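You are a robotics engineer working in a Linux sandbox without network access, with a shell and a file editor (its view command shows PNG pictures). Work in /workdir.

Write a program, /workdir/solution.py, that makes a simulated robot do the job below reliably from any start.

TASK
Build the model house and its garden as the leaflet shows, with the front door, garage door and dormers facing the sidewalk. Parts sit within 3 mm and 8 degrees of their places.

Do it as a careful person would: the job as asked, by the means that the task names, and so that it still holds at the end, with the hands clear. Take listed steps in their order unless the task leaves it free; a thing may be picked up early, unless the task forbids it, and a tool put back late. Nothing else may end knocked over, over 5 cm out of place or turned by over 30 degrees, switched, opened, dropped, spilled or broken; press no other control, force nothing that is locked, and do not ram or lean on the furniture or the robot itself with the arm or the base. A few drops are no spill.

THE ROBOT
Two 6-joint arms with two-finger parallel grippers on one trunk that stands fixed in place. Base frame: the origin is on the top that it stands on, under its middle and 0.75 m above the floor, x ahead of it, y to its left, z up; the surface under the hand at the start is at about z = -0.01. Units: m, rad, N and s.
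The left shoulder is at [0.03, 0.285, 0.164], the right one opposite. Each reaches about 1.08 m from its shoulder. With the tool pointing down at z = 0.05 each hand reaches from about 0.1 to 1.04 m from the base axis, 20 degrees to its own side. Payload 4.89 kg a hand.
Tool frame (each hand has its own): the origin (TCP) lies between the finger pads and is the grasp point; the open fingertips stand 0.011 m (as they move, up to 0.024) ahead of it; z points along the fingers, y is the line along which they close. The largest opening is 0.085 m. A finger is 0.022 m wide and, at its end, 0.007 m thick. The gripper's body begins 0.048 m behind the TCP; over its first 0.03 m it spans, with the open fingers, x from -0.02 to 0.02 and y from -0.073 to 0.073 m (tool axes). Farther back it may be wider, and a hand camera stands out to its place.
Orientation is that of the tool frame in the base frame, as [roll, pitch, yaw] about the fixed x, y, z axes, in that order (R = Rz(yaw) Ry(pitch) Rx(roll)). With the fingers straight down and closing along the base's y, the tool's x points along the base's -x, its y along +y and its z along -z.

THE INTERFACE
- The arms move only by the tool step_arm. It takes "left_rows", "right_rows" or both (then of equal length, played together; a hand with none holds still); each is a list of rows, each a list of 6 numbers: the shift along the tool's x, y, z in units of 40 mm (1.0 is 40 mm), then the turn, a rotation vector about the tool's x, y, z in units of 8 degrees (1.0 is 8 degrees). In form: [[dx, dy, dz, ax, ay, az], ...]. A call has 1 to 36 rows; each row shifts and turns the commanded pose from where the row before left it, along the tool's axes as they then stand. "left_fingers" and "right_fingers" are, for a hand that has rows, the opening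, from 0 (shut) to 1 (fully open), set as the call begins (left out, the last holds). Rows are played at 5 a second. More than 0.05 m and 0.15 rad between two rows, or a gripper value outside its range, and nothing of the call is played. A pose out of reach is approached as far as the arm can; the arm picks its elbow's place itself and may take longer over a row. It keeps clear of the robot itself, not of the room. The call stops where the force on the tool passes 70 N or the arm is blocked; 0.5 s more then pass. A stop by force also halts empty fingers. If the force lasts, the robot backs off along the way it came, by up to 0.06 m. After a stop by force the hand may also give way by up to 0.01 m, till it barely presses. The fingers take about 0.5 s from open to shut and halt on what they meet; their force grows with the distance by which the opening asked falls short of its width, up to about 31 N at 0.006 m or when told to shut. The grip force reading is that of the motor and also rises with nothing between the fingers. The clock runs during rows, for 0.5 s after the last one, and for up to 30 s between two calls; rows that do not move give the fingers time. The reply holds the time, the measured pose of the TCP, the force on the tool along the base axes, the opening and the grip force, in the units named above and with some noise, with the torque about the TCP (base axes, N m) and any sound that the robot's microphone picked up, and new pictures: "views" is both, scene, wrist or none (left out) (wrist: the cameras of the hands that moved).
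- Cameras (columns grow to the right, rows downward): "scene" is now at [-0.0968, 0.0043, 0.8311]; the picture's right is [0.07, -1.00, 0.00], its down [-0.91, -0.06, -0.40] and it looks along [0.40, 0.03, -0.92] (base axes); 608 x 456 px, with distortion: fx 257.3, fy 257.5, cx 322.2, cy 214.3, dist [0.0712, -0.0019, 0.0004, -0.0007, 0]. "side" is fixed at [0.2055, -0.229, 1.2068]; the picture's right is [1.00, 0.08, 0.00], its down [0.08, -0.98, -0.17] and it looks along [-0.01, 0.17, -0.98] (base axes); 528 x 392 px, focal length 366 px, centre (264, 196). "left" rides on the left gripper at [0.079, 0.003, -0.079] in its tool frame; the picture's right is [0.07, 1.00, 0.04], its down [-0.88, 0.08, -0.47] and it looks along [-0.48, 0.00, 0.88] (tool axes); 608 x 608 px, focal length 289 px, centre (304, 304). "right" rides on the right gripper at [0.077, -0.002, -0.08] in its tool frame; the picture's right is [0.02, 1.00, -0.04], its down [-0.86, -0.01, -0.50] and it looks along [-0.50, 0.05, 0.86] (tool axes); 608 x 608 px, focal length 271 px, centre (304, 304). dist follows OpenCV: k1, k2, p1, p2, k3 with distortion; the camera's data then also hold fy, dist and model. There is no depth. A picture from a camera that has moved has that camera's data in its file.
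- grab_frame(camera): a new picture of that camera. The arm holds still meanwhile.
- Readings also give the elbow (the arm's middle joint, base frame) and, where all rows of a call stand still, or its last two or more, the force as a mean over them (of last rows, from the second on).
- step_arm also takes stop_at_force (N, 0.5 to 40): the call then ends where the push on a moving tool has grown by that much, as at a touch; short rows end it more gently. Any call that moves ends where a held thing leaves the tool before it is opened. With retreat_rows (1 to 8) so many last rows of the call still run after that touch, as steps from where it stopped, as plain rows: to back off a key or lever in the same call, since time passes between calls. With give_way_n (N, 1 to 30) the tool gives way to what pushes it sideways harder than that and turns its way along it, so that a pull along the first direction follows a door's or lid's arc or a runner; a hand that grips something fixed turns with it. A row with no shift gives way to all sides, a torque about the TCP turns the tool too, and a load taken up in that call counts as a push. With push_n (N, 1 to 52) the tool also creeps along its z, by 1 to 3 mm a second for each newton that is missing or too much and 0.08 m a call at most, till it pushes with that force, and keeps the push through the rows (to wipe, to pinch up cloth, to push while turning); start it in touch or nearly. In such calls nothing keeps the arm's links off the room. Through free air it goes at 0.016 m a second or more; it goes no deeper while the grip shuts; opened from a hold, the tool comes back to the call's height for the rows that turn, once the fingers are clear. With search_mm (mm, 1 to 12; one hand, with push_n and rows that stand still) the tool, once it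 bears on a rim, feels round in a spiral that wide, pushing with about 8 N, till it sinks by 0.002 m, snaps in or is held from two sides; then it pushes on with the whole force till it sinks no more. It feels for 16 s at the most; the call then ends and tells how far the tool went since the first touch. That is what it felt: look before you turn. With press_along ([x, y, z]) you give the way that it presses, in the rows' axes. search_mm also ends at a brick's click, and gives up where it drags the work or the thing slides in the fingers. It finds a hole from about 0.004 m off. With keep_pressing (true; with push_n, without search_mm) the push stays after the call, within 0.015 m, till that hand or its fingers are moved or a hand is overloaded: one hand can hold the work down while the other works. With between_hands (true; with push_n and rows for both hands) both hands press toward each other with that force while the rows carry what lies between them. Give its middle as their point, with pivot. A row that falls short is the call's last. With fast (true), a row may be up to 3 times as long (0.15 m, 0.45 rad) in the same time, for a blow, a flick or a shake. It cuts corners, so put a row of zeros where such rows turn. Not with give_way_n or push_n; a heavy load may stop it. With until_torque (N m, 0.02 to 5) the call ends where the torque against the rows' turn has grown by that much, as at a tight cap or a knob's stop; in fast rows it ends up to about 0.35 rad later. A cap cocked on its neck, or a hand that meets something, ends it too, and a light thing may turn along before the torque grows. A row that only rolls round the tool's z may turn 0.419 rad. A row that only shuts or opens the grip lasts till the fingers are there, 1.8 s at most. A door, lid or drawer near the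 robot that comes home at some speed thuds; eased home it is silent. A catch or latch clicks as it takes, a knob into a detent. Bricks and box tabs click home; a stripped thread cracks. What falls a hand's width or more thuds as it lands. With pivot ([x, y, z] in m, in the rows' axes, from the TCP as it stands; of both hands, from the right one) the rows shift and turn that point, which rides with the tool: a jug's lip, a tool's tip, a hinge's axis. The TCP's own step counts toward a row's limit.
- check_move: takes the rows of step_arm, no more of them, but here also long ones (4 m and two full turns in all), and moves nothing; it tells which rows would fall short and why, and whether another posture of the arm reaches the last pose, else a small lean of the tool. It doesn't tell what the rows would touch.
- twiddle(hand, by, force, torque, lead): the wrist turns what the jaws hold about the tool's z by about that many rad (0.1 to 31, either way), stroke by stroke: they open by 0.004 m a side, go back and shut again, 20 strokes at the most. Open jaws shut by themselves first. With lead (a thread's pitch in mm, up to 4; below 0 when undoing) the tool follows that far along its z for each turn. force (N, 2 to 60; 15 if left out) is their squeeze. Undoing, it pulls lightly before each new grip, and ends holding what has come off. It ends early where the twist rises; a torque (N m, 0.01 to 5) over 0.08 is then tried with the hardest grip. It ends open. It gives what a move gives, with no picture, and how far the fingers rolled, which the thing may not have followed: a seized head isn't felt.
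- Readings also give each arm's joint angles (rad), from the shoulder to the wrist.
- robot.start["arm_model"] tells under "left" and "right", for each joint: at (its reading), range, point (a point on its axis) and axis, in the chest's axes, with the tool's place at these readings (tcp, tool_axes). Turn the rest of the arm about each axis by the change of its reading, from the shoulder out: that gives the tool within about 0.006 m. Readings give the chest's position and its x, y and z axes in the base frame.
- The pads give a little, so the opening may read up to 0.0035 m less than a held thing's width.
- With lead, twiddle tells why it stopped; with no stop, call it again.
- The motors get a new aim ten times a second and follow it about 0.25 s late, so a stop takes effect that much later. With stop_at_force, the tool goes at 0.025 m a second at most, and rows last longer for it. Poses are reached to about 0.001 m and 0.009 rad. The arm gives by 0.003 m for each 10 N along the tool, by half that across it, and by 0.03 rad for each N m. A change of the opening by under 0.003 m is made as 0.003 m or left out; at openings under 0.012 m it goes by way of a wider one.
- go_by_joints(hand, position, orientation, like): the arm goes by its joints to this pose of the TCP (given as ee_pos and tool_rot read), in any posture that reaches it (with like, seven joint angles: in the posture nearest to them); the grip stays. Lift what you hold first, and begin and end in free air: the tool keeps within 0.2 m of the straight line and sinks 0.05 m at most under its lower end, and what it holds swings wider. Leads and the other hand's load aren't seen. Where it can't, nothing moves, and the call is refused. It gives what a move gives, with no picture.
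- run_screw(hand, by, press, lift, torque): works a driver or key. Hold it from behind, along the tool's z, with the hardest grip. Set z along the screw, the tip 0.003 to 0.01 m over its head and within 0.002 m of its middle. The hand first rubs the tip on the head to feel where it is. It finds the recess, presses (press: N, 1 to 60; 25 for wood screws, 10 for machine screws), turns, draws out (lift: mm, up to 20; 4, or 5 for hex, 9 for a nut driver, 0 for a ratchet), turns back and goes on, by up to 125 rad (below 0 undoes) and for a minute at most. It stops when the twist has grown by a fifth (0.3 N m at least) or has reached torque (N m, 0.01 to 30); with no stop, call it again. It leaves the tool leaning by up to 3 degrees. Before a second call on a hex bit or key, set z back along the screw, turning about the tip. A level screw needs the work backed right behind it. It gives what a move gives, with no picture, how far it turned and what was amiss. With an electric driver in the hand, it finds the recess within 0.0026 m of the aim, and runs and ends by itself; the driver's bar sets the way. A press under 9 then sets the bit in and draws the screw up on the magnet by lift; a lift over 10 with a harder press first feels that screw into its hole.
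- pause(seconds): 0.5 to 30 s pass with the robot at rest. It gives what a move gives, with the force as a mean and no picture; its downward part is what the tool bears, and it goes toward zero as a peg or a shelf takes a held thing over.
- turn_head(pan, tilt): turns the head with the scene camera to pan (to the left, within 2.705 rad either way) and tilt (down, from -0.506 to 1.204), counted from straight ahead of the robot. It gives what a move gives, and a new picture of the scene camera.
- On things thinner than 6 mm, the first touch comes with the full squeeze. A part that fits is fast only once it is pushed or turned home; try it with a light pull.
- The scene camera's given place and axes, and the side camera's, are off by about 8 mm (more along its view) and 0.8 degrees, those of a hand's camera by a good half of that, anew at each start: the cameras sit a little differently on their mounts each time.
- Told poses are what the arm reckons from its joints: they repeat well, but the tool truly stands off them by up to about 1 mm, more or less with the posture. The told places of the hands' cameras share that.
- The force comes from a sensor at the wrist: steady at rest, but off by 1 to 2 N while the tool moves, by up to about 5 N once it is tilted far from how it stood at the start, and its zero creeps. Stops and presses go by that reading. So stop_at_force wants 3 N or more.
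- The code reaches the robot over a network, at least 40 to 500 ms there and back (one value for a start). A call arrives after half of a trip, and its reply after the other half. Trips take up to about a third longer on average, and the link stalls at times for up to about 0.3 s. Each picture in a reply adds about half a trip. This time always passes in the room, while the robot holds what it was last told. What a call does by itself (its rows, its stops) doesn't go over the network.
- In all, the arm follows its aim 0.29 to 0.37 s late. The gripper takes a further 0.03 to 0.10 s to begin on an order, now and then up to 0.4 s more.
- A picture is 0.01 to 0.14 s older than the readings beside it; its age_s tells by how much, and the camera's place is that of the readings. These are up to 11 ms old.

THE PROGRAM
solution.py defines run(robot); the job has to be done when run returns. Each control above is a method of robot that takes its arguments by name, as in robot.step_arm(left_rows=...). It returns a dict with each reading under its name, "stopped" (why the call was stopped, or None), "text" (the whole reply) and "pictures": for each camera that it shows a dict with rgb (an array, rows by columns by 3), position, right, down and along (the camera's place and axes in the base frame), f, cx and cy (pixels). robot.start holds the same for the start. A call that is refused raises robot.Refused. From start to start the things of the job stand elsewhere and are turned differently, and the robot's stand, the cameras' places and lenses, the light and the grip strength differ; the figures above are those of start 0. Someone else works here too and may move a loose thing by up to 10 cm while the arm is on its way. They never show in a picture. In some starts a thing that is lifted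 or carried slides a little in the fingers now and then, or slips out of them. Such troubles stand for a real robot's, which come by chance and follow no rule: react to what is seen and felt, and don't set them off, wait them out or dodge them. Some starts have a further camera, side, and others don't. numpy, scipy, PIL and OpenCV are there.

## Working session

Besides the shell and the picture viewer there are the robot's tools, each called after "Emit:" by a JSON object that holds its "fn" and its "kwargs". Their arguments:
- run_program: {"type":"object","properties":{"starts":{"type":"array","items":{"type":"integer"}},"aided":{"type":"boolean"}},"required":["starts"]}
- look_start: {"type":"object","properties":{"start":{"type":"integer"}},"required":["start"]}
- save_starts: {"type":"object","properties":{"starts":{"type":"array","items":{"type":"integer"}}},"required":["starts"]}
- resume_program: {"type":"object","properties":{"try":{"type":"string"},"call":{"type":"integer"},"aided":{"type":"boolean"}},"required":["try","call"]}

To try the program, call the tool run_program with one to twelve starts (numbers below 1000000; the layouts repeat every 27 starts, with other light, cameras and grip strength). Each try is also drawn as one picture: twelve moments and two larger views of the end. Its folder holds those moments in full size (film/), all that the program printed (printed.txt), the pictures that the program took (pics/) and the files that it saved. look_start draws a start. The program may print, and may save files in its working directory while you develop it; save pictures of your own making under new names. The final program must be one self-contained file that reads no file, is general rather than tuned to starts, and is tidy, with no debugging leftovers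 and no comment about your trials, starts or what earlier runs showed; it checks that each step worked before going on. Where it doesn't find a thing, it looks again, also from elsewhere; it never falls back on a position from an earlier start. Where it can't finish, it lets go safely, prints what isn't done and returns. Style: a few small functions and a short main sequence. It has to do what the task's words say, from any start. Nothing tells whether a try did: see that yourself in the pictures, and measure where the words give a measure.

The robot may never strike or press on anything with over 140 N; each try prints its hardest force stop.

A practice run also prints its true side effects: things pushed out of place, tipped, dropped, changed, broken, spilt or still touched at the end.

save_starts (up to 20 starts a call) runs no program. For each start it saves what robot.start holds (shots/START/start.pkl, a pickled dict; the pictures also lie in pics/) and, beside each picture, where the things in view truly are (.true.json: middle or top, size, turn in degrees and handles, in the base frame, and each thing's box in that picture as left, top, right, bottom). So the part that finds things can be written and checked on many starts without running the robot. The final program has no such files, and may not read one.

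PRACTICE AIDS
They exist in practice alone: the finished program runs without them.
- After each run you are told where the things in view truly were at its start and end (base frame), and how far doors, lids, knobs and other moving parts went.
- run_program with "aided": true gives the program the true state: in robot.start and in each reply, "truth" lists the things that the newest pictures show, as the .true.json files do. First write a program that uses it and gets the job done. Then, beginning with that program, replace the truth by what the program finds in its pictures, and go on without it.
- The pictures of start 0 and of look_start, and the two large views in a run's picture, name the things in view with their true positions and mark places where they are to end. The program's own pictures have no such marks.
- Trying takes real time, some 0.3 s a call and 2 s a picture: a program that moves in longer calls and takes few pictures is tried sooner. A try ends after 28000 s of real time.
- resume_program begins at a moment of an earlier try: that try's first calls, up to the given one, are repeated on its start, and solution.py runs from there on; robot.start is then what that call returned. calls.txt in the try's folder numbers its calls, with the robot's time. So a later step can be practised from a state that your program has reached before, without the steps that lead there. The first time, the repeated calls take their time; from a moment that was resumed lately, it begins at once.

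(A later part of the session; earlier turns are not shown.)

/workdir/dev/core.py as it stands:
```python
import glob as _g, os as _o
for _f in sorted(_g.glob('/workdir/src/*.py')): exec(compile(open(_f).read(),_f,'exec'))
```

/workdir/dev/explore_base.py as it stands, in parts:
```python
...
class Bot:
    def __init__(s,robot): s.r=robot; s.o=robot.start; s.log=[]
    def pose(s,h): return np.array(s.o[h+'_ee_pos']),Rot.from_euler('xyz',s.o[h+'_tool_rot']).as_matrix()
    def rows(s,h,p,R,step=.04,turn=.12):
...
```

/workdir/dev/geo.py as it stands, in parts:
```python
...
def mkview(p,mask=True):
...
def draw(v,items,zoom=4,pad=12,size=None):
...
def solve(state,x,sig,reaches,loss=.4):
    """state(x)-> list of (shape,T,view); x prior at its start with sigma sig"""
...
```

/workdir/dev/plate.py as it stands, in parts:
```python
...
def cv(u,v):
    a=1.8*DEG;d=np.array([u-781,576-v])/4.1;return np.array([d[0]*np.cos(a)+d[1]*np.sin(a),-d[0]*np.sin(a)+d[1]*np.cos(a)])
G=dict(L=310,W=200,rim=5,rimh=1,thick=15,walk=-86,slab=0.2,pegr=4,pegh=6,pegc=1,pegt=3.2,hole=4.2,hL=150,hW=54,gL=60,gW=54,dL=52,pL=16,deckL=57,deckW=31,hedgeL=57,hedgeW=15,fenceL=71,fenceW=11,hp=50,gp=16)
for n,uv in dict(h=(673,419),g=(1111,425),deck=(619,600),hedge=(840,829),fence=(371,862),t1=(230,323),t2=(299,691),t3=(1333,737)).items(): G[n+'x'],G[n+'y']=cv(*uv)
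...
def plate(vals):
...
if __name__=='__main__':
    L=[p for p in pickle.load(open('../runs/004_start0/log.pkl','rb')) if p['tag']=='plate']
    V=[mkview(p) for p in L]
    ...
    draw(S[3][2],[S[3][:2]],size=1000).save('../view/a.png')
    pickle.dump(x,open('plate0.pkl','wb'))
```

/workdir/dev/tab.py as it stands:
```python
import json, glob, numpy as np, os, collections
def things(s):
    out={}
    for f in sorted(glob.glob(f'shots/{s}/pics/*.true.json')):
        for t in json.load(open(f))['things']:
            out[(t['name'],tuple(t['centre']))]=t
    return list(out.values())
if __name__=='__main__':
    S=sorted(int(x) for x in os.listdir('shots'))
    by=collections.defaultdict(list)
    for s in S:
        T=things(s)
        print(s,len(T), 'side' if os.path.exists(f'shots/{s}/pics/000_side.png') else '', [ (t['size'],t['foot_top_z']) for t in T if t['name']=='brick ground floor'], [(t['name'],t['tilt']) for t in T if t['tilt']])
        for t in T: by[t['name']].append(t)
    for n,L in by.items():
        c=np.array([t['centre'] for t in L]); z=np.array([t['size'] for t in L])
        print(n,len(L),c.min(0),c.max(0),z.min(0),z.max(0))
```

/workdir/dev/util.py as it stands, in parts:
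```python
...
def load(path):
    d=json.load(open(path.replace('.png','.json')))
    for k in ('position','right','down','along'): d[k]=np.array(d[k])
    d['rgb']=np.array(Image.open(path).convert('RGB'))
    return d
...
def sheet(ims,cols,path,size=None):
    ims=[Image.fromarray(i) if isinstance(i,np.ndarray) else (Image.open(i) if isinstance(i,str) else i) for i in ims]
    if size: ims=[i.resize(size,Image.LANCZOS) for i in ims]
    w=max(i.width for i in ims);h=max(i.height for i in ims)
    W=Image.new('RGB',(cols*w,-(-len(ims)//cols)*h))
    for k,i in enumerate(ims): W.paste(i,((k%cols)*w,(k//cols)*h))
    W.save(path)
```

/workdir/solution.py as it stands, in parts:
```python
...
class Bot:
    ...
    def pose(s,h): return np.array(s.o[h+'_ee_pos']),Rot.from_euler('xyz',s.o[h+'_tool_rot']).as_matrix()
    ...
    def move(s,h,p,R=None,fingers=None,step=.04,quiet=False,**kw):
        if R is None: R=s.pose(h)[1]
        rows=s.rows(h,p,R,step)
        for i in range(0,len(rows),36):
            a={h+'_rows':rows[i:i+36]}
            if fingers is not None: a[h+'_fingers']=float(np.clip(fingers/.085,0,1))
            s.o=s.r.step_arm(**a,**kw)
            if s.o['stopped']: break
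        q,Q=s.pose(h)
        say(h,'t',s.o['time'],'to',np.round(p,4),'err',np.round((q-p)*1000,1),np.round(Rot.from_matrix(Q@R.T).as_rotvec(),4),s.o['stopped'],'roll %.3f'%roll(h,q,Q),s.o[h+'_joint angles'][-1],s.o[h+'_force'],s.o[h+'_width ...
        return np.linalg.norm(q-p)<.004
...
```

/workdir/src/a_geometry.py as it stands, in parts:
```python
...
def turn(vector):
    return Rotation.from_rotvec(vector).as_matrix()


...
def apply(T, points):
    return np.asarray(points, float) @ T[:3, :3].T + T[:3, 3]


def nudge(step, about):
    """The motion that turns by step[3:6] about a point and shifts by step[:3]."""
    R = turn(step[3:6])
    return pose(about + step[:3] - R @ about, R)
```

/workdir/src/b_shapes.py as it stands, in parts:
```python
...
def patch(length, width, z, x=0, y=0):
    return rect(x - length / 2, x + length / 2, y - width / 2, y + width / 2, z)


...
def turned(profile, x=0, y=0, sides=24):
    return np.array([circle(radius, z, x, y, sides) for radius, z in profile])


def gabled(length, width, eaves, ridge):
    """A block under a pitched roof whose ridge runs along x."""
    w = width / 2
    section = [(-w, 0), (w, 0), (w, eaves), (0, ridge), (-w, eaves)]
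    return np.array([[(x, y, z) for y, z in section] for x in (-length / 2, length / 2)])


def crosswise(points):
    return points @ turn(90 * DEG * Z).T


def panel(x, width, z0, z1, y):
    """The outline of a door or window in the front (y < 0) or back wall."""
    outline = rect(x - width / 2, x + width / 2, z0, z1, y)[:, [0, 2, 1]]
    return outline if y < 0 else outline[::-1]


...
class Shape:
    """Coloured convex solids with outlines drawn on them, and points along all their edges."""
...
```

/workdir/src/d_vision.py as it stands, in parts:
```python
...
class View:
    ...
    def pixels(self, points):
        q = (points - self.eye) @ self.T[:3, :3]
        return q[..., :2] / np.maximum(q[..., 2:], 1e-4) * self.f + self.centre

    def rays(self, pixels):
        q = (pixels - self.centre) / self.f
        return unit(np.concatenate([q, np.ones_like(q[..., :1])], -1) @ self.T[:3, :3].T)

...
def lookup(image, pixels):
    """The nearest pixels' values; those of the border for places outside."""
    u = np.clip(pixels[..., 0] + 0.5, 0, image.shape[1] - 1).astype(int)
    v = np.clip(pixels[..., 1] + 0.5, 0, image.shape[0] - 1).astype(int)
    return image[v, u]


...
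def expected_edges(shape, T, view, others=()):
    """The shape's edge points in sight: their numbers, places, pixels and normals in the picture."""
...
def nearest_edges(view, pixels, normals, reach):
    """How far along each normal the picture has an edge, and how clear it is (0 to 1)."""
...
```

View /workdir/view/a.png

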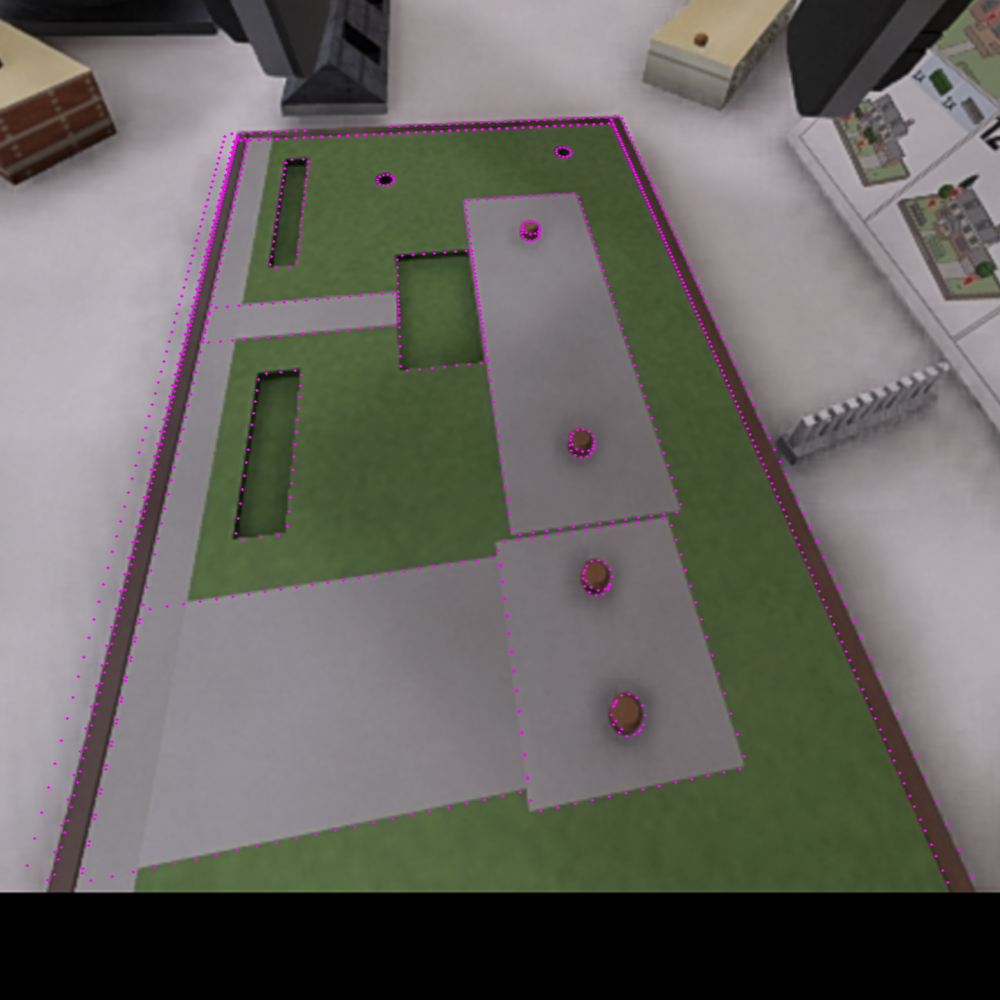

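```bash
cd /workdir/dev && sed -i 's/u-781,576-v/u-781,564-v/; s/.45-576/.45-564/; s/W=200,rim=5,rimh=1,thick=15,walk=-86/W=190,rim=5,rimh=1,thick=18,walk=-80/' plate.py && python3 plate.py && cat > pegs.py <<'EOF'
from geo import *
L=pickle.load(open('../runs/005_start0/log.pkl','rb'))
ims=[]
for p in L:
    n,k=p['tag'].split(':')
    if k=='open' and n in('brick garage','upper floor','round model tree','model cypress','chimney','dormer','porch column','model hedge'): ims.append(p['rgb'][::-1,::-1][120:400,170:450])
sheet(ims,4,'../view/a.png',(420,420))
EOF
python3 pegs.py
```

```text
median residual 0.5623127082225289 32281
median residual 0.22154686819167 33357
[ 2.463  1.412  4.238  0.22  -0.682 -6.217] [ 2.175  2.587 -5.283 -5.282 -7.346  6.204] [0.199 0.247 0.091] [-7.277  1.99  -8.829 -8.193  6.301  1.713] [ 0.606 -0.162 -0.002]
{'L': 309.81, 'W': 189.98, 'rim': 6.04, 'rimh': 0.0, 'thick': 14.87, 'walk': -82.85, 'slab': 0.25, 'pegr': 3.99, 'pegh': 4.6, 'pegc': 1.53, 'pegt': 4.08, 'hole': 4.05, 'hL': 150.14, 'hW': 54.23, 'gL': 60.11, 'gW': 54.14, 'dL': 52.22, 'pL': 16.17, 'deckL': 56.82, 'deckW': 31.66, 'hedgeL': 56.72, 'hedgeW': 14.74, 'fenceL': 70.7, 'fenceW': 10.69, 'hp': 50.03, 'gp': 16.01, 'hx': -25.04, 'hy': 35.22, 'gx': 81.58, 'gy': 30.24, 'deckx': -40.07, 'decky': -7.81, 'hedgex': 11.96, 'hedgey': -65.86, 'fencex': -102.13, 'fencey': -69.91, 't1x': -132.18, 't1y': 62.39, 't2x': -118.26, 't2y': -27.83, 't3x': 133.21, 't3y': -47.82}
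[311.463  16.162   9.238]
l [-0.1 -0.1 -0.1 -0.2  0.3  0.3]; l [ 0.3 -0.  -0.1  0.1  1.2 -0. ]; l [-0.2  0.3 -0.3 -0.3  0.5 -0.5]; l [-0.5  0.4  0.  -0.5  1.  -0.6]; l [-0.  -0.  -0.   0.4  1.3  0.2]; l [-0.1  0.1 -0.3 -0.  -0.7 -0.3]; l [-0.   0.  -0.1 -0.3  0.7 -0.4]; l [-0.1 -0.2  0.1 -0.7  0.5  0.3]; l [-0.5 -0.7 -0.3 -1.1 -0.2 -0.1]; l [-0.  -0.8  0.6 -1.7 -0.  -0.1]; l [-1.1 -0.1 -0.1 -1.1  1.  -0.3]; l [-0.7 -0.2  0.2 -1.6  1.8 -0.3]; l [ 0.   0.  -0.  -0.2  0.9  0. ]; l [ 0.1 -0.   0.   0.1 -0.  -0.5]; l [-0.  -0.1  0.   0.3  1.6 -0.1]; l [-0.  -0.  -0.  -1.1  1.  -0.3]; l [ 0.  -0.  -0.  -0.1  0.4 -0.1]; l [ 0.   0.   0.1  0.2  2.4 -0.2]; r [-0.   0.1  0.2 -0.2 -2.   0. ]; r [-0.   0.1  0.1 -0.1 -1.1 -0.2]; r [ 0.2  0.3  0.1 -1.1 -2.8  0.5]; r [ 0.1  0.7  0.2 -0.5 -1.3  0.9]; r [ 0.   0.   0.   0.3 -1.3  0.1]; r [-0.2 -0.2 -0.1 -0.2 -1.6 -0. ]; r [ 0.3  0.   0.2 -1.3 -1.6 -1.3]; r [-0.1  0.   0.2  1.6 -1.3  1.1]; r [ 0.  -0.   0.2 -0.3 -0.9  0.1]; r [ 0.3 -0.   0.  -0.6  0.3  0.8]; r [ 0.5  0.2  0.1 -0.1 -0.2  0. ]; r [ 0.5  0.4  0.3 -0.1 -0.3  0.1]; 
```

View /workdir/view/a.png

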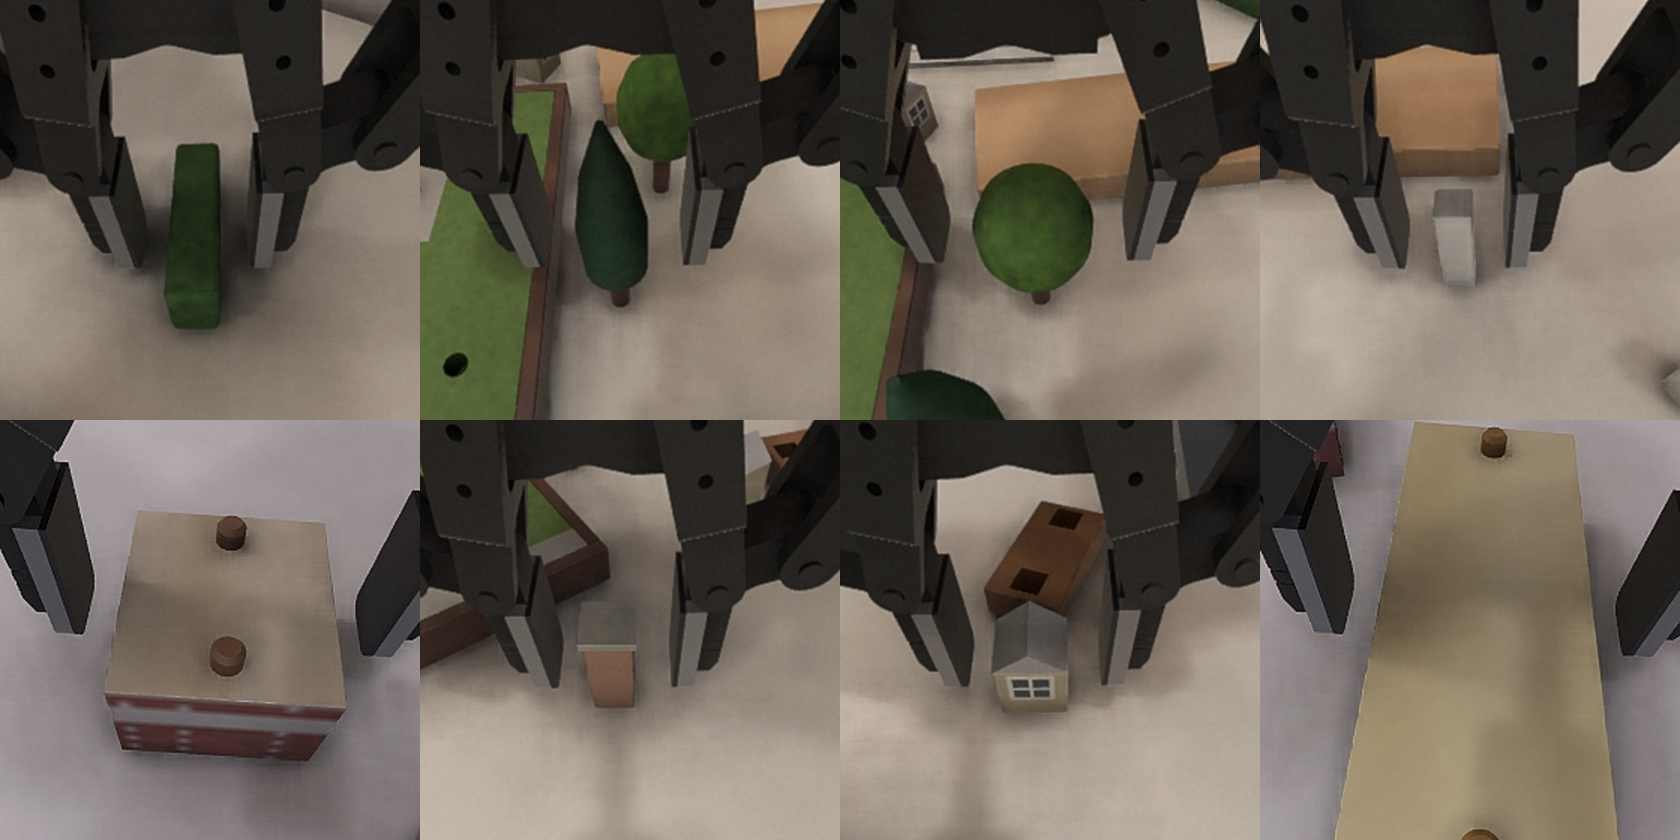

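```bash
cd /workdir
cd dev && cat > sizes.py <<'EOF'
import os;os.chdir('..')
from tab import *
from scipy.optimize import linprog
T=[things(s) for s in range(27)]
K={'brick ground floor':(150,54,46),'upper floor':(150,54,38),'brick garage':(60,54,40),'model hedge':(56,14,None),'porch deck':(56,30,None),'main roof':(156,None,None),'round model tree':(36,36,64),'model cypress':(22,22,86)}
sc=[]
for L in T:
    lo=max((v-.0005)/k for t in L if t['name'] in K for v,k in zip(t['size'],K[t['name']]) if k);hi=min((v+.0005)/k for t in L if t['name'] in K for v,k in zip(t['size'],K[t['name']]) if k);sc.append((lo,hi))
print(np.round(np.array(sc).mean(1)*1000,4).tolist(), min(h-l for l,h in sc))
for n in dict.fromkeys(t['name'] for L in T for t in L):
    print(n,[(round(max((t['size'][i]-.0005)/s[1] for L,s in zip(T,sc) for t in L if t['name']==n),2),round(min((t['size'][i]+.0005)/s[0] for L,s in zip(T,sc) for t in L if t['name']==n),2)) for i in range(3)])
EOF
python3 sizes.py; cat > kinerr.py <<'EOF'
from plate import *
import io,contextlib
x0=pickle.load(open('plate0.pkl','rb'));s=plate(tuple(x0[24:]))
am=pickle.load(open('../shots/0/start.pkl','rb'))['arm_model']
def screws(h,q):
    m=am[h];T=np.eye(4);out=[]
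    for j in (0,1,3,4,5,6):
        a,p=np.array(m['axis'][j]),np.array(m['point'][j])+.164*Z
        out.append((T[:3,:3]@a,apply(T,p)));T=T@nudge(np.r_[0,0,0,a*(q[j]-m['at'][j])],p)
    return out
T0=pose([.45-564*.00025,.21-781*.00025,.005],turn(-88.2*DEG*Z)*.1582/150);T0=nudge(x0[:6]*[1,1,1,0,0,1],T0[:3,3])@T0
L=[p for p in pickle.load(open('../runs/004_start0/log.pkl','rb')) if p['tag']=='plate']
V=[mkview(p) for p in L];SC=[screws(p['hand'],p['obs'][p['hand']+'_joint angles']) for p in L]
for mode in ('joints','shift'):
    def state(x):
        T=nudge(x[:6],T0[:3,3])@T0@pose(axes=np.eye(3)*(1+x[30]));out=[]
        for v,sc in zip(V,SC):
            i=6 if v.hand=='left' else 18;E=np.eye(4)
            if mode=='joints':
                for (a,p),d in zip(sc,x[i+6:i+12]): E=E@nudge(np.r_[0,0,0,a*d],p)
            else: E=nudge(x[i+6:i+12],T0[:3,3])
            out.append((s,T,replace(v,T=E@v.T@nudge(x[i:i+6],0*X))))
        return out
    x=solve(state,np.r_[[0]*6,x0[6:12],[0]*6,x0[15:21],[0]*7],np.array([.01]*3+[1e-6,1e-6,.05]+([.005]*3+[.01]*3+[.001]*6)*2+[.01]),(3,2,1.5,1.5))
    print(mode,(x[:30]*1000).reshape(5,6),x[30]);Y_=[]
    for s,T,v in state(x):
        with contextlib.redirect_stdout(io.StringIO()): Y_.append(solve(lambda y:[(s,nudge(y,T[:3,3])@T,v)],np.zeros(6),np.array([.01]*6),(2,1.5)))
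    print(np.std(Y_,0)*1000,np.abs(Y_).max(0)*1000,T[:3,3]*1000)
    if mode=='shift': pickle.dump(x,open('cal0.pkl','wb'))
EOF
python3 kinerr.py
```

```text
[1.0557, 0.985, 0.928, 0.9617, 0.9801, 1.0, 0.928, 0.9705, 1.0199, 0.9717, 0.9954, 0.9932, 0.9425, 1.0455, 1.049, 1.0339, 1.0818, 1.0383, 0.9467, 0.9404, 1.0383, 0.9303, 0.9347, 1.049, 0.9216, 1.0702, 1.072] 3.125000000000957e-07
brick ground floor [(149.96, 150.27), (53.81, 54.06), (45.9, 46.19)]
upper floor [(149.96, 150.27), (53.81, 54.06), (37.96, 38.07)]
main roof [(155.83, 156.19), (58.84, 59.1), (35.97, 36.02)]
dormer [(21.96, 22.04), (19.9, 20.08), (31.95, 32.07)]
chimney [(15.96, 16.13), (15.96, 16.13), (36.91, 37.09)]
brick garage [(59.89, 60.16), (53.81, 54.06), (39.94, 40.07)]
garage roof [(59.89, 60.16), (57.94, 58.18), (25.92, 26.02)]
porch deck [(55.91, 56.12), (29.92, 30.06), (12.99, 13.01)]
porch roof [(55.91, 56.12), (29.92, 30.06), (19.9, 20.08)]
porch column [(10.99, 11.08), (10.99, 11.08), (39.94, 40.07)]
round model tree [(35.97, 36.02), (35.97, 36.02), (63.94, 64.02)]
model cypress [(21.96, 22.04), (21.96, 22.04), (85.89, 86.08)]
model hedge [(55.91, 56.12), (13.95, 14.04), (20.97, 21.03)]
picket fence [(69.69, 70.81), (9.69, 10.64), (22.62, 23.6)]
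median residual 0.16661783607391564 33361
joints [[-0.663 -0.181 -0.116 -0.    -0.    -0.645]
 [ 1.98   2.262 -5.222 -4.655 -7.543  5.833]
 [ 0.816 -0.305  0.638  0.681  0.455 -0.02 ]
 [-7.151  2.514 -8.44  -7.582  6.17   2.691]
 [ 0.416 -0.573  2.344  0.984 -0.383  0.223]] -0.00027971377696604284
[0.122 0.117 0.132 0.499 0.856 0.273] [0.294 0.347 0.41  0.959 2.839 0.535] [310.8    15.981   9.122]
median residual 0.17700588486864016 33364
shift [[-0.103  0.002  0.101  0.    -0.     0.254]
 [ 1.979  2.112 -5.333 -5.283 -7.626  6.059]
 [ 0.339  0.15   0.124  0.119  0.256  0.308]
 [-7.137  2.291 -8.282 -7.919  6.723  1.432]
 [-0.338 -0.15  -0.125 -0.162  1.551 -0.308]] -8.744785529119805e-05
[0.146 0.114 0.145 0.591 0.836 0.299] [0.32  0.318 0.475 1.698 2.065 0.966] [311.36   16.163   9.339]
```

```bash
cd /workdir/dev && cat > cal16.py <<'EOF'
from plate import *
x0=pickle.load(open('plate0.pkl','rb'));s=plate(tuple(x0[24:]))
L=[p for p in pickle.load(open('../runs/006_start16/log.pkl','rb')) if p['tag'][:5]=='plate']
V=[mkview(p) for p in L]
v=V[0];im=v.image;g=(im[...,1]>1.15*im[...,0])&(im[...,1]>1.3*im[...,2])&v.free
g=ndimage.binary_opening(g,iterations=2)
px=np.argwhere(g)[:,::-1];r=v.rays(px);P=v.eye+r*(.0115-v.eye[2])/r[:,2:];P=P[(abs(P[:,0]-.31)<.135)&(abs(P[:,1]+.02)<.19)]
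c,sz,a=cv2.minAreaRect(P[:,:2].astype('f4'));print(c,sz,a)
T0=pose([c[0]-.0065,c[1],.0115],turn(((a+45)%90-135)*DEG*Z)*.0010818)
def state(x):
    T=nudge(x[:6],T0[:3,3])@T0@pose(axes=np.eye(3)*(1+x[30]));out=[]
    for v in V:
        i=6 if v.hand=='left' else 18
        out.append((s,T,replace(v,T=nudge(x[i+6:i+12],.31*X)@v.T@nudge(x[i:i+6],0*X))))
    return out
x=solve(state,np.zeros(31),np.array([.01]*3+[1e-6,1e-6,.05]+([.005]*3+[.01]*3+[.001]*6)*2+[.01]),(12,9,6,4,3,2,1.5,1.5))
print((x[:30]*1000).reshape(5,6),x[30],state(x)[0][1][:3,3]*1000);pickle.dump(x,open('cal16.pkl','wb'))
EOF
python3 cal16.py; cat > parts.py <<'EOF'
from geo import *
import sys,functools
def pegs(g,z): return [turned([(g.r,z),(g.r,z+6-g.c),(g.r-g.c,z+6)],s*g.p,0,12) for s in(1,-1)]
def wins(xs,g,y): return [panel(x,g.w,g.z0,g.z1,y) for x in xs]
def onroof(g,L,W,x,y):
    r=patch(L,W,0,x,y);r[:,2]=36-(36-g.e)*abs(r[:,1])/(g.W/2);return r
M={
'brick ground floor':(dict(p=36,r=3.7,c=1,w=16,z0=14,z1=31,a=45,f1=-58,f2=40,fw=36,dx=-15,dw=17,d0=8,d1=35),lambda g:([box(150,54,0,40)]+pegs(g,40),wins((-g.a,0,g.a),g,27)+wins([g.f1],g,-27)+[panel(g.f2,g.fw,g.z0,g.z1,-27),panel(g.dx,g.dw,g.d0,g.d1,-27)])),
'upper floor':(dict(p=58,r=3.7,c=1,w=14,z0=9,z1=25,a=53,b=18),lambda g:([box(150,54,0,32)]+pegs(g,32),wins((-g.a,-g.b,g.b,g.a),g,27)+wins((-g.a,-g.b,g.b,g.a),g,-27))),
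'brick garage':(dict(p=20,r=3.7,c=1,w=46,z0=0.2,z1=26),lambda g:([box(60,54,0,34)]+pegs(g,34),wins([0],g,-27))),
'garage roof':(dict(e=7),lambda g:([gabled(60,58,g.e,26)],[])),
'porch roof':(dict(e=7),lambda g:([crosswise(gabled(30,56,g.e,20))],[])),
'main roof':(dict(e=8,W=59,dx=35,dy=-17,dL=23,dW=21,cx=60,cy=7,cL=15),lambda g:([gabled(156,g.W,g.e,36)],[onroof(g,g.dL,g.dW,s*g.dx,g.dy) for s in(1,-1)]+[onroof(g,g.cL,g.cL,g.cx,g.cy)])),
'porch deck':(dict(x=18,y=0,L=11.8),lambda g:([box(56,30,0,13)],[patch(g.L,g.L,13,s*g.x,g.y) for s in(1,-1)])),
'dormer':(dict(e=23,w=14,z0=8,z1=21,L=20,W=22),lambda g:([crosswise(gabled(g.L,g.W,g.e,32))],wins([0],g,g.L/2)+wins([0],g,-g.L/2))),
'chimney':(dict(w=14,h=34.5),lambda g:([box(g.w,g.w,0,g.h),box(16,16,g.h,37)],[])),
'porch column':(dict(w=11,h=40),lambda g:([box(g.w,g.w,0,g.h)],[])),
'model hedge':(dict(L=56,w=14,h=21),lambda g:([box(g.L,g.w,0,g.h)],[])),
'round model tree':(dict(r=3.7,r0=9,z0=26,r1=15.5,z1=31,z2=40,z3=48,r4=14,z4=58,r5=6),lambda g:([turned([(g.r-1,0),(g.r,1),(g.r,g.z0)],sides=12),turned([(g.r0,g.z0),(g.r1,g.z1),(18,g.z2),(18,g.z3),(g.r4,g.z4),(g.r5,64)])],[])),
'model cypress':(dict(r=3.7,r0=6,z0=24,z2=32,z3=46,r4=7,z4=68,r5=1),lambda g:([turned([(g.r-1,0),(g.r,1),(g.r,g.z0)],sides=12),turned([(g.r0,g.z0),(11,g.z2),(11,g.z3),(g.r4,g.z4),(g.r5,86)])],[])),
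'picket fence':(dict(h=5,w=4,d=8,t=3),lambda g:([box(70,10,0,g.h)]+[box(g.w,g.t,g.h,23,i*g.d) for i in range(-4,5)],[])),
}
D={n:[] for n in M}
for run,cal,sc in(('005_start0','cal0',1.0547e-3),('006_start16','cal16',1.0818e-3)):
    x=pickle.load(open(cal+'.pkl','rb'))
    for p in pickle.load(open(f'../runs/{run}/log.pkl','rb')):
        n,k=p['tag'].split(':')
        if n not in M or k in('under',): continue
        h=p['hand'];v=mkview(p,n not in('main roof','model cypress') or k!='side');i=6 if h=='left' else 18;v.T=nudge(x[i+6:i+12],.31*X)@v.T@nudge(x[i:i+6],0*X)
        g=h if k!='side' else {'left':'right','right':'left'}[h];ee=np.array(p['obs'][g+'_ee_pos'])
        t=min([t for t in p['truth'] if t['name']==n],key=lambda t:norm(t['centre']-ee),default=None)
        if t is None or (k=='side' and t['centre'][2]<.1) or k=='held' and t['centre'][2]>.1 or (n=='main roof' and cal=='cal16'): continue
        sh=Shape([(s,0) for s in M[n][1](type('g',(),M[n][0]))[0]])
        T=pose(t['centre'],turn(t['yaw']*DEG*Z)*sc)@pose(-sh.middle)
        if k=='side':
            w=p['obs'][g+'_width'];E=pose(ee,Rotation.from_euler('xyz',p['obs'][g+'_tool_rot']).as_matrix());m=v.free.astype('u1')
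            for s in(1,-1): cv2.fillConvexPoly(m,cv2.convexHull(v.pixels(apply(E,box(.025,.012,-.05,np.sqrt(.0575**2-(w/2-.0057)**2)-.032,0,s*(w/2+.005)).reshape(-1,3))).astype('i4')),0)
            v.free=m>0
        D[n].append((T,v,k))
ims=[]
for n in (sys.argv[1:] or M):
    G,f=M[n];N=len(G)
    @functools.lru_cache(4)
    def shape(vals):
        S,K=f(type('g',(),dict(zip(G,vals))));return Shape([(s,0) for s in S],[(m,0) for m in K],1.7)
    def state(x): return [(shape(tuple(x[:N])),nudge(x[N+6*i:N+6*i+6],T[:3,3])@T,v) for i,(T,v,k) in enumerate(D[n])]
    x=solve(state,np.r_[list(G.values()),np.zeros(6*len(D[n]))].astype(float),np.array([1.]*N+([.0005]*3+[.007]*3)*len(D[n])),(6,5,4,3,3,2,2,1.5))
    print('  ',n,{k:round(float(v),2) for k,v in zip(G,x)})
    S=state(x);ks=[k for _,_,k in D[n]]
    for k in ('open','side'):
        if k in ks: s,T,v=S[ks.index(k)+(n=='brick ground floor' and k=='side')];ims.append(draw(v,[(s,T)],size=270 if len(sys.argv)<2 else 500))
sheet(ims,7 if len(sys.argv)<2 else 3,'../view/a.png')
EOF
python3 parts.py | grep -v median
```

```text
(0.31001022458076477, -0.04585489630699158) (0.3282965123653412, 0.26985278725624084) 89.9767074584961
median residual 0.874949440518476 12063
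[[  1.761  -3.918   0.257  -0.      0.    -16.549]
 [  2.566   2.714   1.343  15.793  -2.495 -11.358]
 [  0.03    0.153  -0.332   0.664   0.003  -0.071]
 [ -4.855   2.479  -2.182   9.872  15.433  -7.787]
 [ -0.048  -0.114   0.329   1.338  -0.22    0.077]] 0.0026524229248412875 [305.271 -49.773  11.757]
   brick ground floor {'p': 38.06, 'r': 3.89, 'c': 0.23, 'w': 15.65, 'z0': 13.94, 'z1': 31.54, 'a': 45.14, 'f1': -58.8, 'f2': 39.99, 'fw': 36.01, 'dx': -15.82, 'dw': 14.15, 'd0': 6.5, 'd1': 32.58}
   upper floor {'p': 59.77, 'r': 3.92, 'c': -0.06, 'w': 13.87, 'z0': 8.83, 'z1': 24.69, 'a': 56.19, 'b': 20.05}
   brick garage {'p': 19.99, 'r': 3.9, 'c': 0.24, 'w': 46.83, 'z0': 0.02, 'z1': 26.91}
   garage roof {'e': 8.01}
   porch roof {'e': 7.85}
   main roof {'e': 8.55, 'W': 59.04, 'dx': 33.95, 'dy': -16.88, 'dL': 22.71, 'dW': 25.29, 'cx': 61.85, 'cy': 6.08, 'cL': 14.83}
   porch deck {'x': 18.63, 'y': 0.39, 'L': 10.89}
   dormer {'e': 24.13, 'w': 14.22, 'z0': 10.74, 'z1': 20.77, 'L': 20.2, 'W': 21.84}
   chimney {'w': 13.56, 'h': 34.15}
   porch column {'w': 10.56, 'h': 39.7}
   model hedge {'L': 54.83, 'w': 13.88, 'h': 20.14}
   round model tree {'r': 3.86, 'r0': 7.75, 'z0': 25.86, 'r1': 15.12, 'z1': 32.23, 'z2': 40.06, 'z3': 49.71, 'r4': 14.13, 'z4': 58.83, 'r5': 5.0}
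   model cypress {'r': 3.93, 'r0': 5.15, 'z0': 22.12, 'z2': 28.05, 'z3': 47.53, 'r4': 7.36, 'z4': 68.72, 'r5': 1.0}Traceback (most recent call last):
  File "/workdir/dev/parts.py", line 47, in <module>
    x=solve(state,np.r_[list(G.values()),np.zeros(6*len(D[n]))].astype(float),np.array([1.]*N+([.0005]*3+[.007]*3)*len(D[n])),(6,5,4,3,3,2,2,1.5))
  File "/workdir/dev/geo.py", line 34, in solve
    J=np.stack([f(state(x+1e-6*sig*e))*1e6 for e in np.eye(len(x))],1)
                ~^^^^^^^^^^^^^^^^^^^^^
  File "/workdir/dev/geo.py", line 33, in <lambda>
    f=lambda S:np.concatenate([dot(v.pixels(apply(T,s.at[o[0]]))-o[1],o[2]) for (s,T,v),o in zip(S,obs)])
               ~~~~~~~~~~~~~~^^^^^^^^^^^^^^^^^^^^^^^^^^^^^^^^^^^^^^^^^^^^^^^^^^^^^^^^^^^^^^^^^^^^^^^^^^^^
ValueError: need at least one array to concatenate
```

View /workdir/view/a.png

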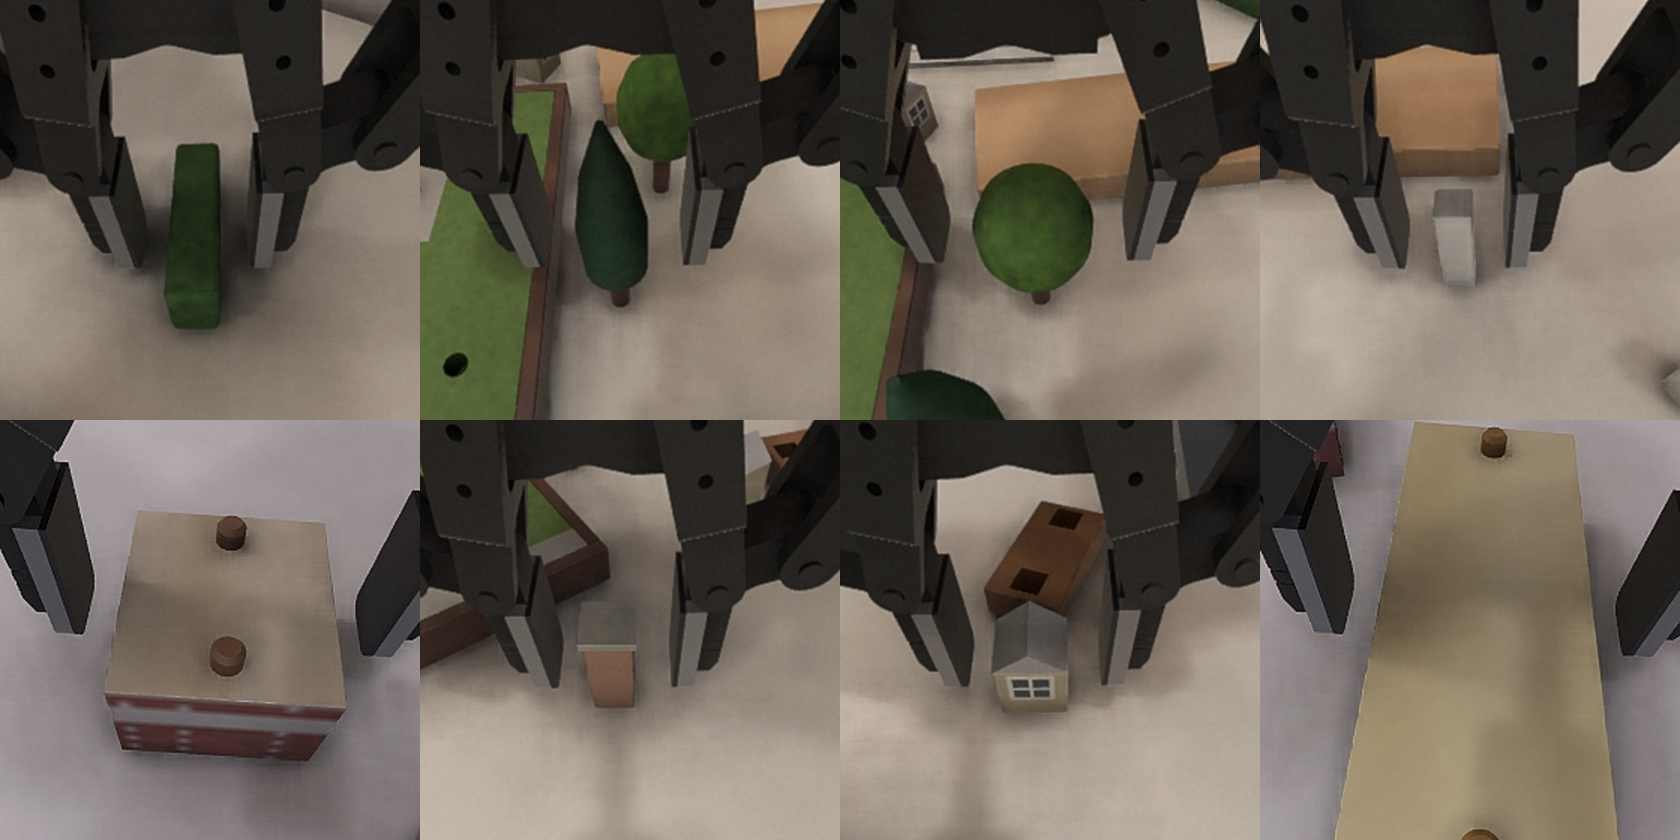

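```bash
cd /workdir/dev && python3 - <<'EOF'
s=open('cal16.py').read()
a=s.index("v=V[0]");b=s.index("def state")
s=s[:a]+'''v=V[0];im=v.image;green=np.clip((2*im[...,1]-im[...,0]-im[...,2])/(im.sum(2)+30)*5,0,1).astype('f4')*v.free
gx,gy=np.meshgrid(np.arange(.05,.55,.002),np.arange(-.3,.3,.002),indexing='ij')
flat=lookup(green,v.pixels(np.stack([gx,gy,0*gx+.0115],-1)))
tpl=np.zeros((230,350),'f4');tpl[32:210,20:330]=1;tpl[123:177,75:225]=0;tpl[118:172,226:286]=0;tpl[:118,230:282]=0;tpl[:92,127:143]=0
best=[]
for a in np.arange(-110,-70,1.):
    u,w=np.meshgrid(np.arange(-70,71)*.002,np.arange(-95,96)*.002,indexing='ij');q=np.stack([u,w,0*u],-1)@turn(a*DEG*Z)/.0010818
    r=cv2.matchTemplate(flat,lookup(tpl,q[...,:2]+(175,115)),cv2.TM_CCOEFF_NORMED);i,j=np.unravel_index(r.argmax(),r.shape);best.append((r.max(),a,gx[i+70,0],gy[0,j+95]))
_,a,cx,cy=max(best);print(max(best))
T0=pose([cx,cy,.0115],turn(a*DEG*Z)*.0010818)
'''+s[b:]
open('cal16.py','w').write(s)
s=open('parts.py').read()
s=s.replace("if t is None or","if t is None and n=='picket fence' and k!='held': t=dict(centre=[.648,-.435,.0046],yaw=91) if k!='side' else dict(centre=ee-[0,0,.0186],yaw=p['obs'][g+'_tool_rot'][2]/DEG)\n        if t is None or")
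s=s.replace("p=36,r=3.7","p=38,r=3.9").replace("p=58,r=3.7","p=60,r=3.9").replace("a=53,b=18","a=56,b=20").replace("e=7","e=8").replace("dx=35,dy=-17,dL=23,dW=21,cx=60,cy=7","dx=34,dy=-15,dL=23,dW=21,cx=62,cy=6")
open('parts.py','w').write(s)
EOF
python3 cal16.py;python3 parts.py | grep -v median
```

```text
(np.float32(0.96669316), np.float64(-95.0), np.float64(0.33800000000000024), np.float64(-0.05599999999999977))
median residual 0.2667756716432483 12011
[[ -2.517   1.2     1.792   0.     -0.    -11.249]
 [  1.825  -1.588   2.534   2.825  -2.679   2.387]
 [  1.229  -0.395   2.152   0.243   0.095  -0.569]
 [ -2.042  -0.732  -1.999  -1.04    1.14    9.383]
 [ -1.204   0.383  -2.17   -2.674   6.188   0.572]] -0.0018506937790712763 [335.483 -54.8    13.292]
   brick ground floor {'p': 38.1, 'r': 3.84, 'c': 0.11, 'w': 15.5, 'z0': 13.87, 'z1': 31.38, 'a': 45.87, 'f1': -58.9, 'f2': 43.17, 'fw': 35.83, 'dx': -15.03, 'dw': 16.4, 'd0': 8.56, 'd1': 34.93}
   upper floor {'p': 62.12, 'r': 3.91, 'c': -0.13, 'w': 13.88, 'z0': 8.84, 'z1': 24.7, 'a': 56.22, 'b': 20.06}
   brick garage {'p': 19.99, 'r': 3.9, 'c': 0.24, 'w': 46.83, 'z0': 0.02, 'z1': 26.91}
   garage roof {'e': 7.98}
   porch roof {'e': 7.58}
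   main roof {'e': 8.53, 'W': 59.05, 'dx': 33.94, 'dy': -14.21, 'dL': 22.71, 'dW': 19.99, 'cx': 61.9, 'cy': 6.08, 'cL': 14.83}
   porch deck {'x': 19.31, 'y': 0.53, 'L': 10.84}
   dormer {'e': 24.13, 'w': 14.22, 'z0': 10.74, 'z1': 20.77, 'L': 20.2, 'W': 21.84}
   chimney {'w': 13.56, 'h': 34.15}
   porch column {'w': 10.56, 'h': 39.7}
   model hedge {'L': 54.83, 'w': 13.88, 'h': 20.14}
   round model tree {'r': 3.86, 'r0': 7.75, 'z0': 25.86, 'r1': 15.12, 'z1': 32.23, 'z2': 40.06, 'z3': 49.71, 'r4': 14.13, 'z4': 58.83, 'r5': 5.0}
   model cypress {'r': 3.93, 'r0': 5.15, 'z0': 22.12, 'z2': 28.05, 'z3': 47.53, 'r4': 7.36, 'z4': 68.72, 'r5': 1.0}
   picket fence {'h': 6.65, 'w': 3.36, 'd': 8.1, 't': 3.8}
```

View /workdir/view/a.png

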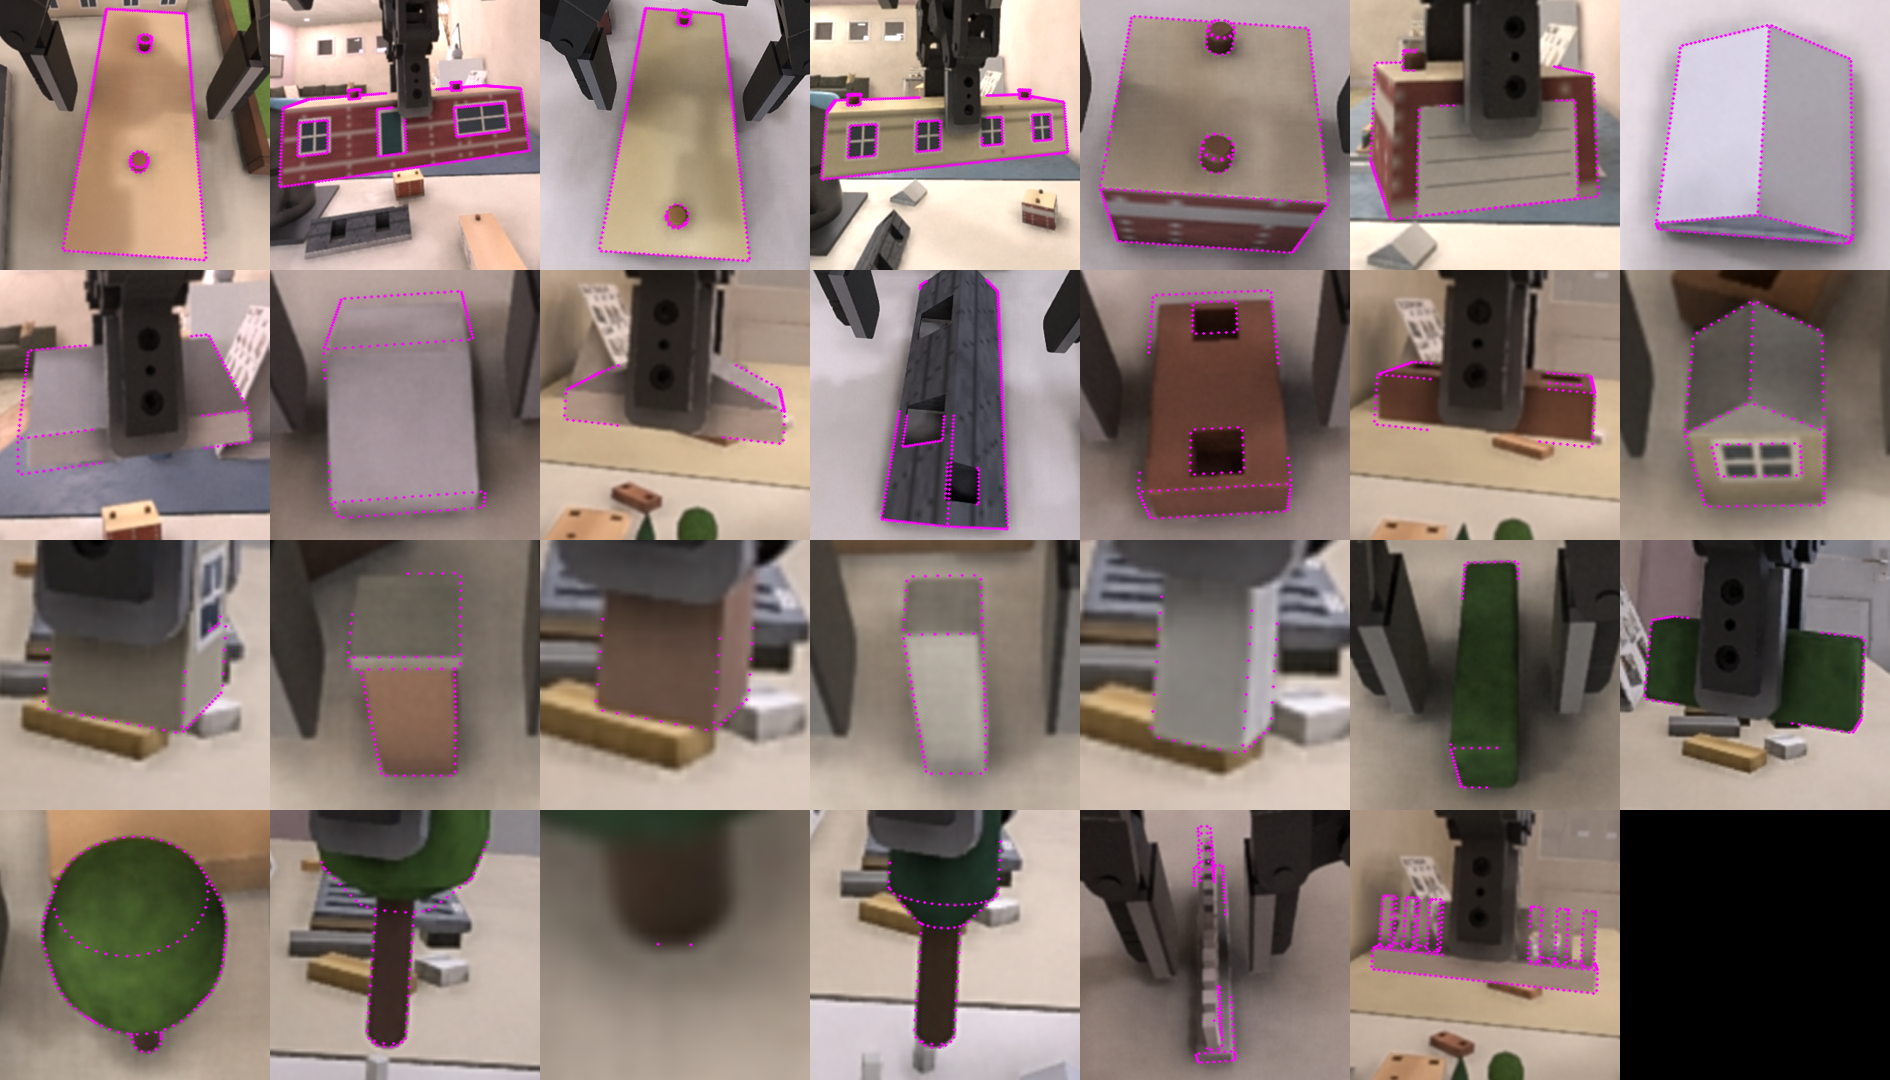

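```bash
cd /workdir/dev && cat >> cal16.py <<'EOF'
import io,contextlib
for s_,T,v in state(x):
    k,P,px,n=expected_edges(s_,T,v);d,w=nearest_edges(v,px,n,4)
    f=io.StringIO()
    with contextlib.redirect_stdout(f): y=solve(lambda y:[(s_,nudge(y,T[:3,3])@T,v)],np.zeros(6),np.array([.01]*6),(8,6,4,2,1.5))
    print(v.hand,np.median(abs(d)),np.round(y*1000,1),f.getvalue().strip())
EOF
python3 cal16.py
```

```text
(np.float32(0.96669316), np.float64(-95.0), np.float64(0.33800000000000024), np.float64(-0.05599999999999977))
median residual 0.2667756716432483 12011
[[ -2.517   1.2     1.792   0.     -0.    -11.249]
 [  1.825  -1.588   2.534   2.825  -2.679   2.387]
 [  1.229  -0.395   2.152   0.243   0.095  -0.569]
 [ -2.042  -0.732  -1.999  -1.04    1.14    9.383]
 [ -1.204   0.383  -2.17   -2.674   6.188   0.572]] -0.0018506937790712763 [335.483 -54.8    13.292]
left 0.12875448167324066 [-0.  -0.  -0.  -0.2 -1.5 -0.1] median residual 0.12390942616291747 1270
left 0.1310412362217903 [ 0.   0.1 -0.1  0.9 -0.3 -0. ] median residual 0.12792674654742325 999
left 0.11853858828544617 [ 0.1  0.   0.1 -0.2  1.4 -0.1] median residual 0.1157578916223321 1244
left 0.25039917934918776 [-0.2  0.1 -0.1  0.4 -2.5  0.6] median residual 0.18152568716698955 1409
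left 0.16280613467097282 [ 0.  -0.2  0.1  1.1 -0.5 -0.1] median residual 0.15827443596675456 1322
right 1.2159927375614643 [ -0.5   1.8  -4.  -24.6   8.4   0.4] median residual 0.5128046273199518 1267
right 0.9774225056171417 [ -1.   -0.2  -2.9   1.5 -41.7   2.7] median residual 0.507617441691476 1344
right 1.0717105567455292 [ -0.9   2.5  -2.7  -6.5 -44.4  -0.9] median residual 0.4174029326081414 1217
right 0.7945290319621563 [ -1.3   0.8   0.7 -10.4 -37.8   1.3] median residual 0.5791565764882223 842
right 1.1660139597952366 [ -1.1   1.5   2.2 -12.1 -52.1  -0.9] median residual 0.5481569241679249 1148
```

```bash
cd /workdir/dev && cat >> cal16.py <<'EOF'
print({k:v for k,v in L[5].items() if k not in('rgb','truth','obs')})
S=state(x);sheet([draw(S[i][2],[S[i][:2]],size=640) for i in (5,9)],2,'../view/a.png')
EOF
python3 cal16.py | tail -1
```

```text
{'position': array([0.271, 0.015, 0.293]), 'right': array([0.063, 0.998, 0.007]), 'down': array([ 0.864, -0.058,  0.5  ]), 'along': array([ 0.5  , -0.025, -0.866]), 'f': 274.4, 'cx': 304.0, 'cy': 304.0, 'age_s': 0.044, 'tag': 'plate:right', 'hand': 'right'}
```

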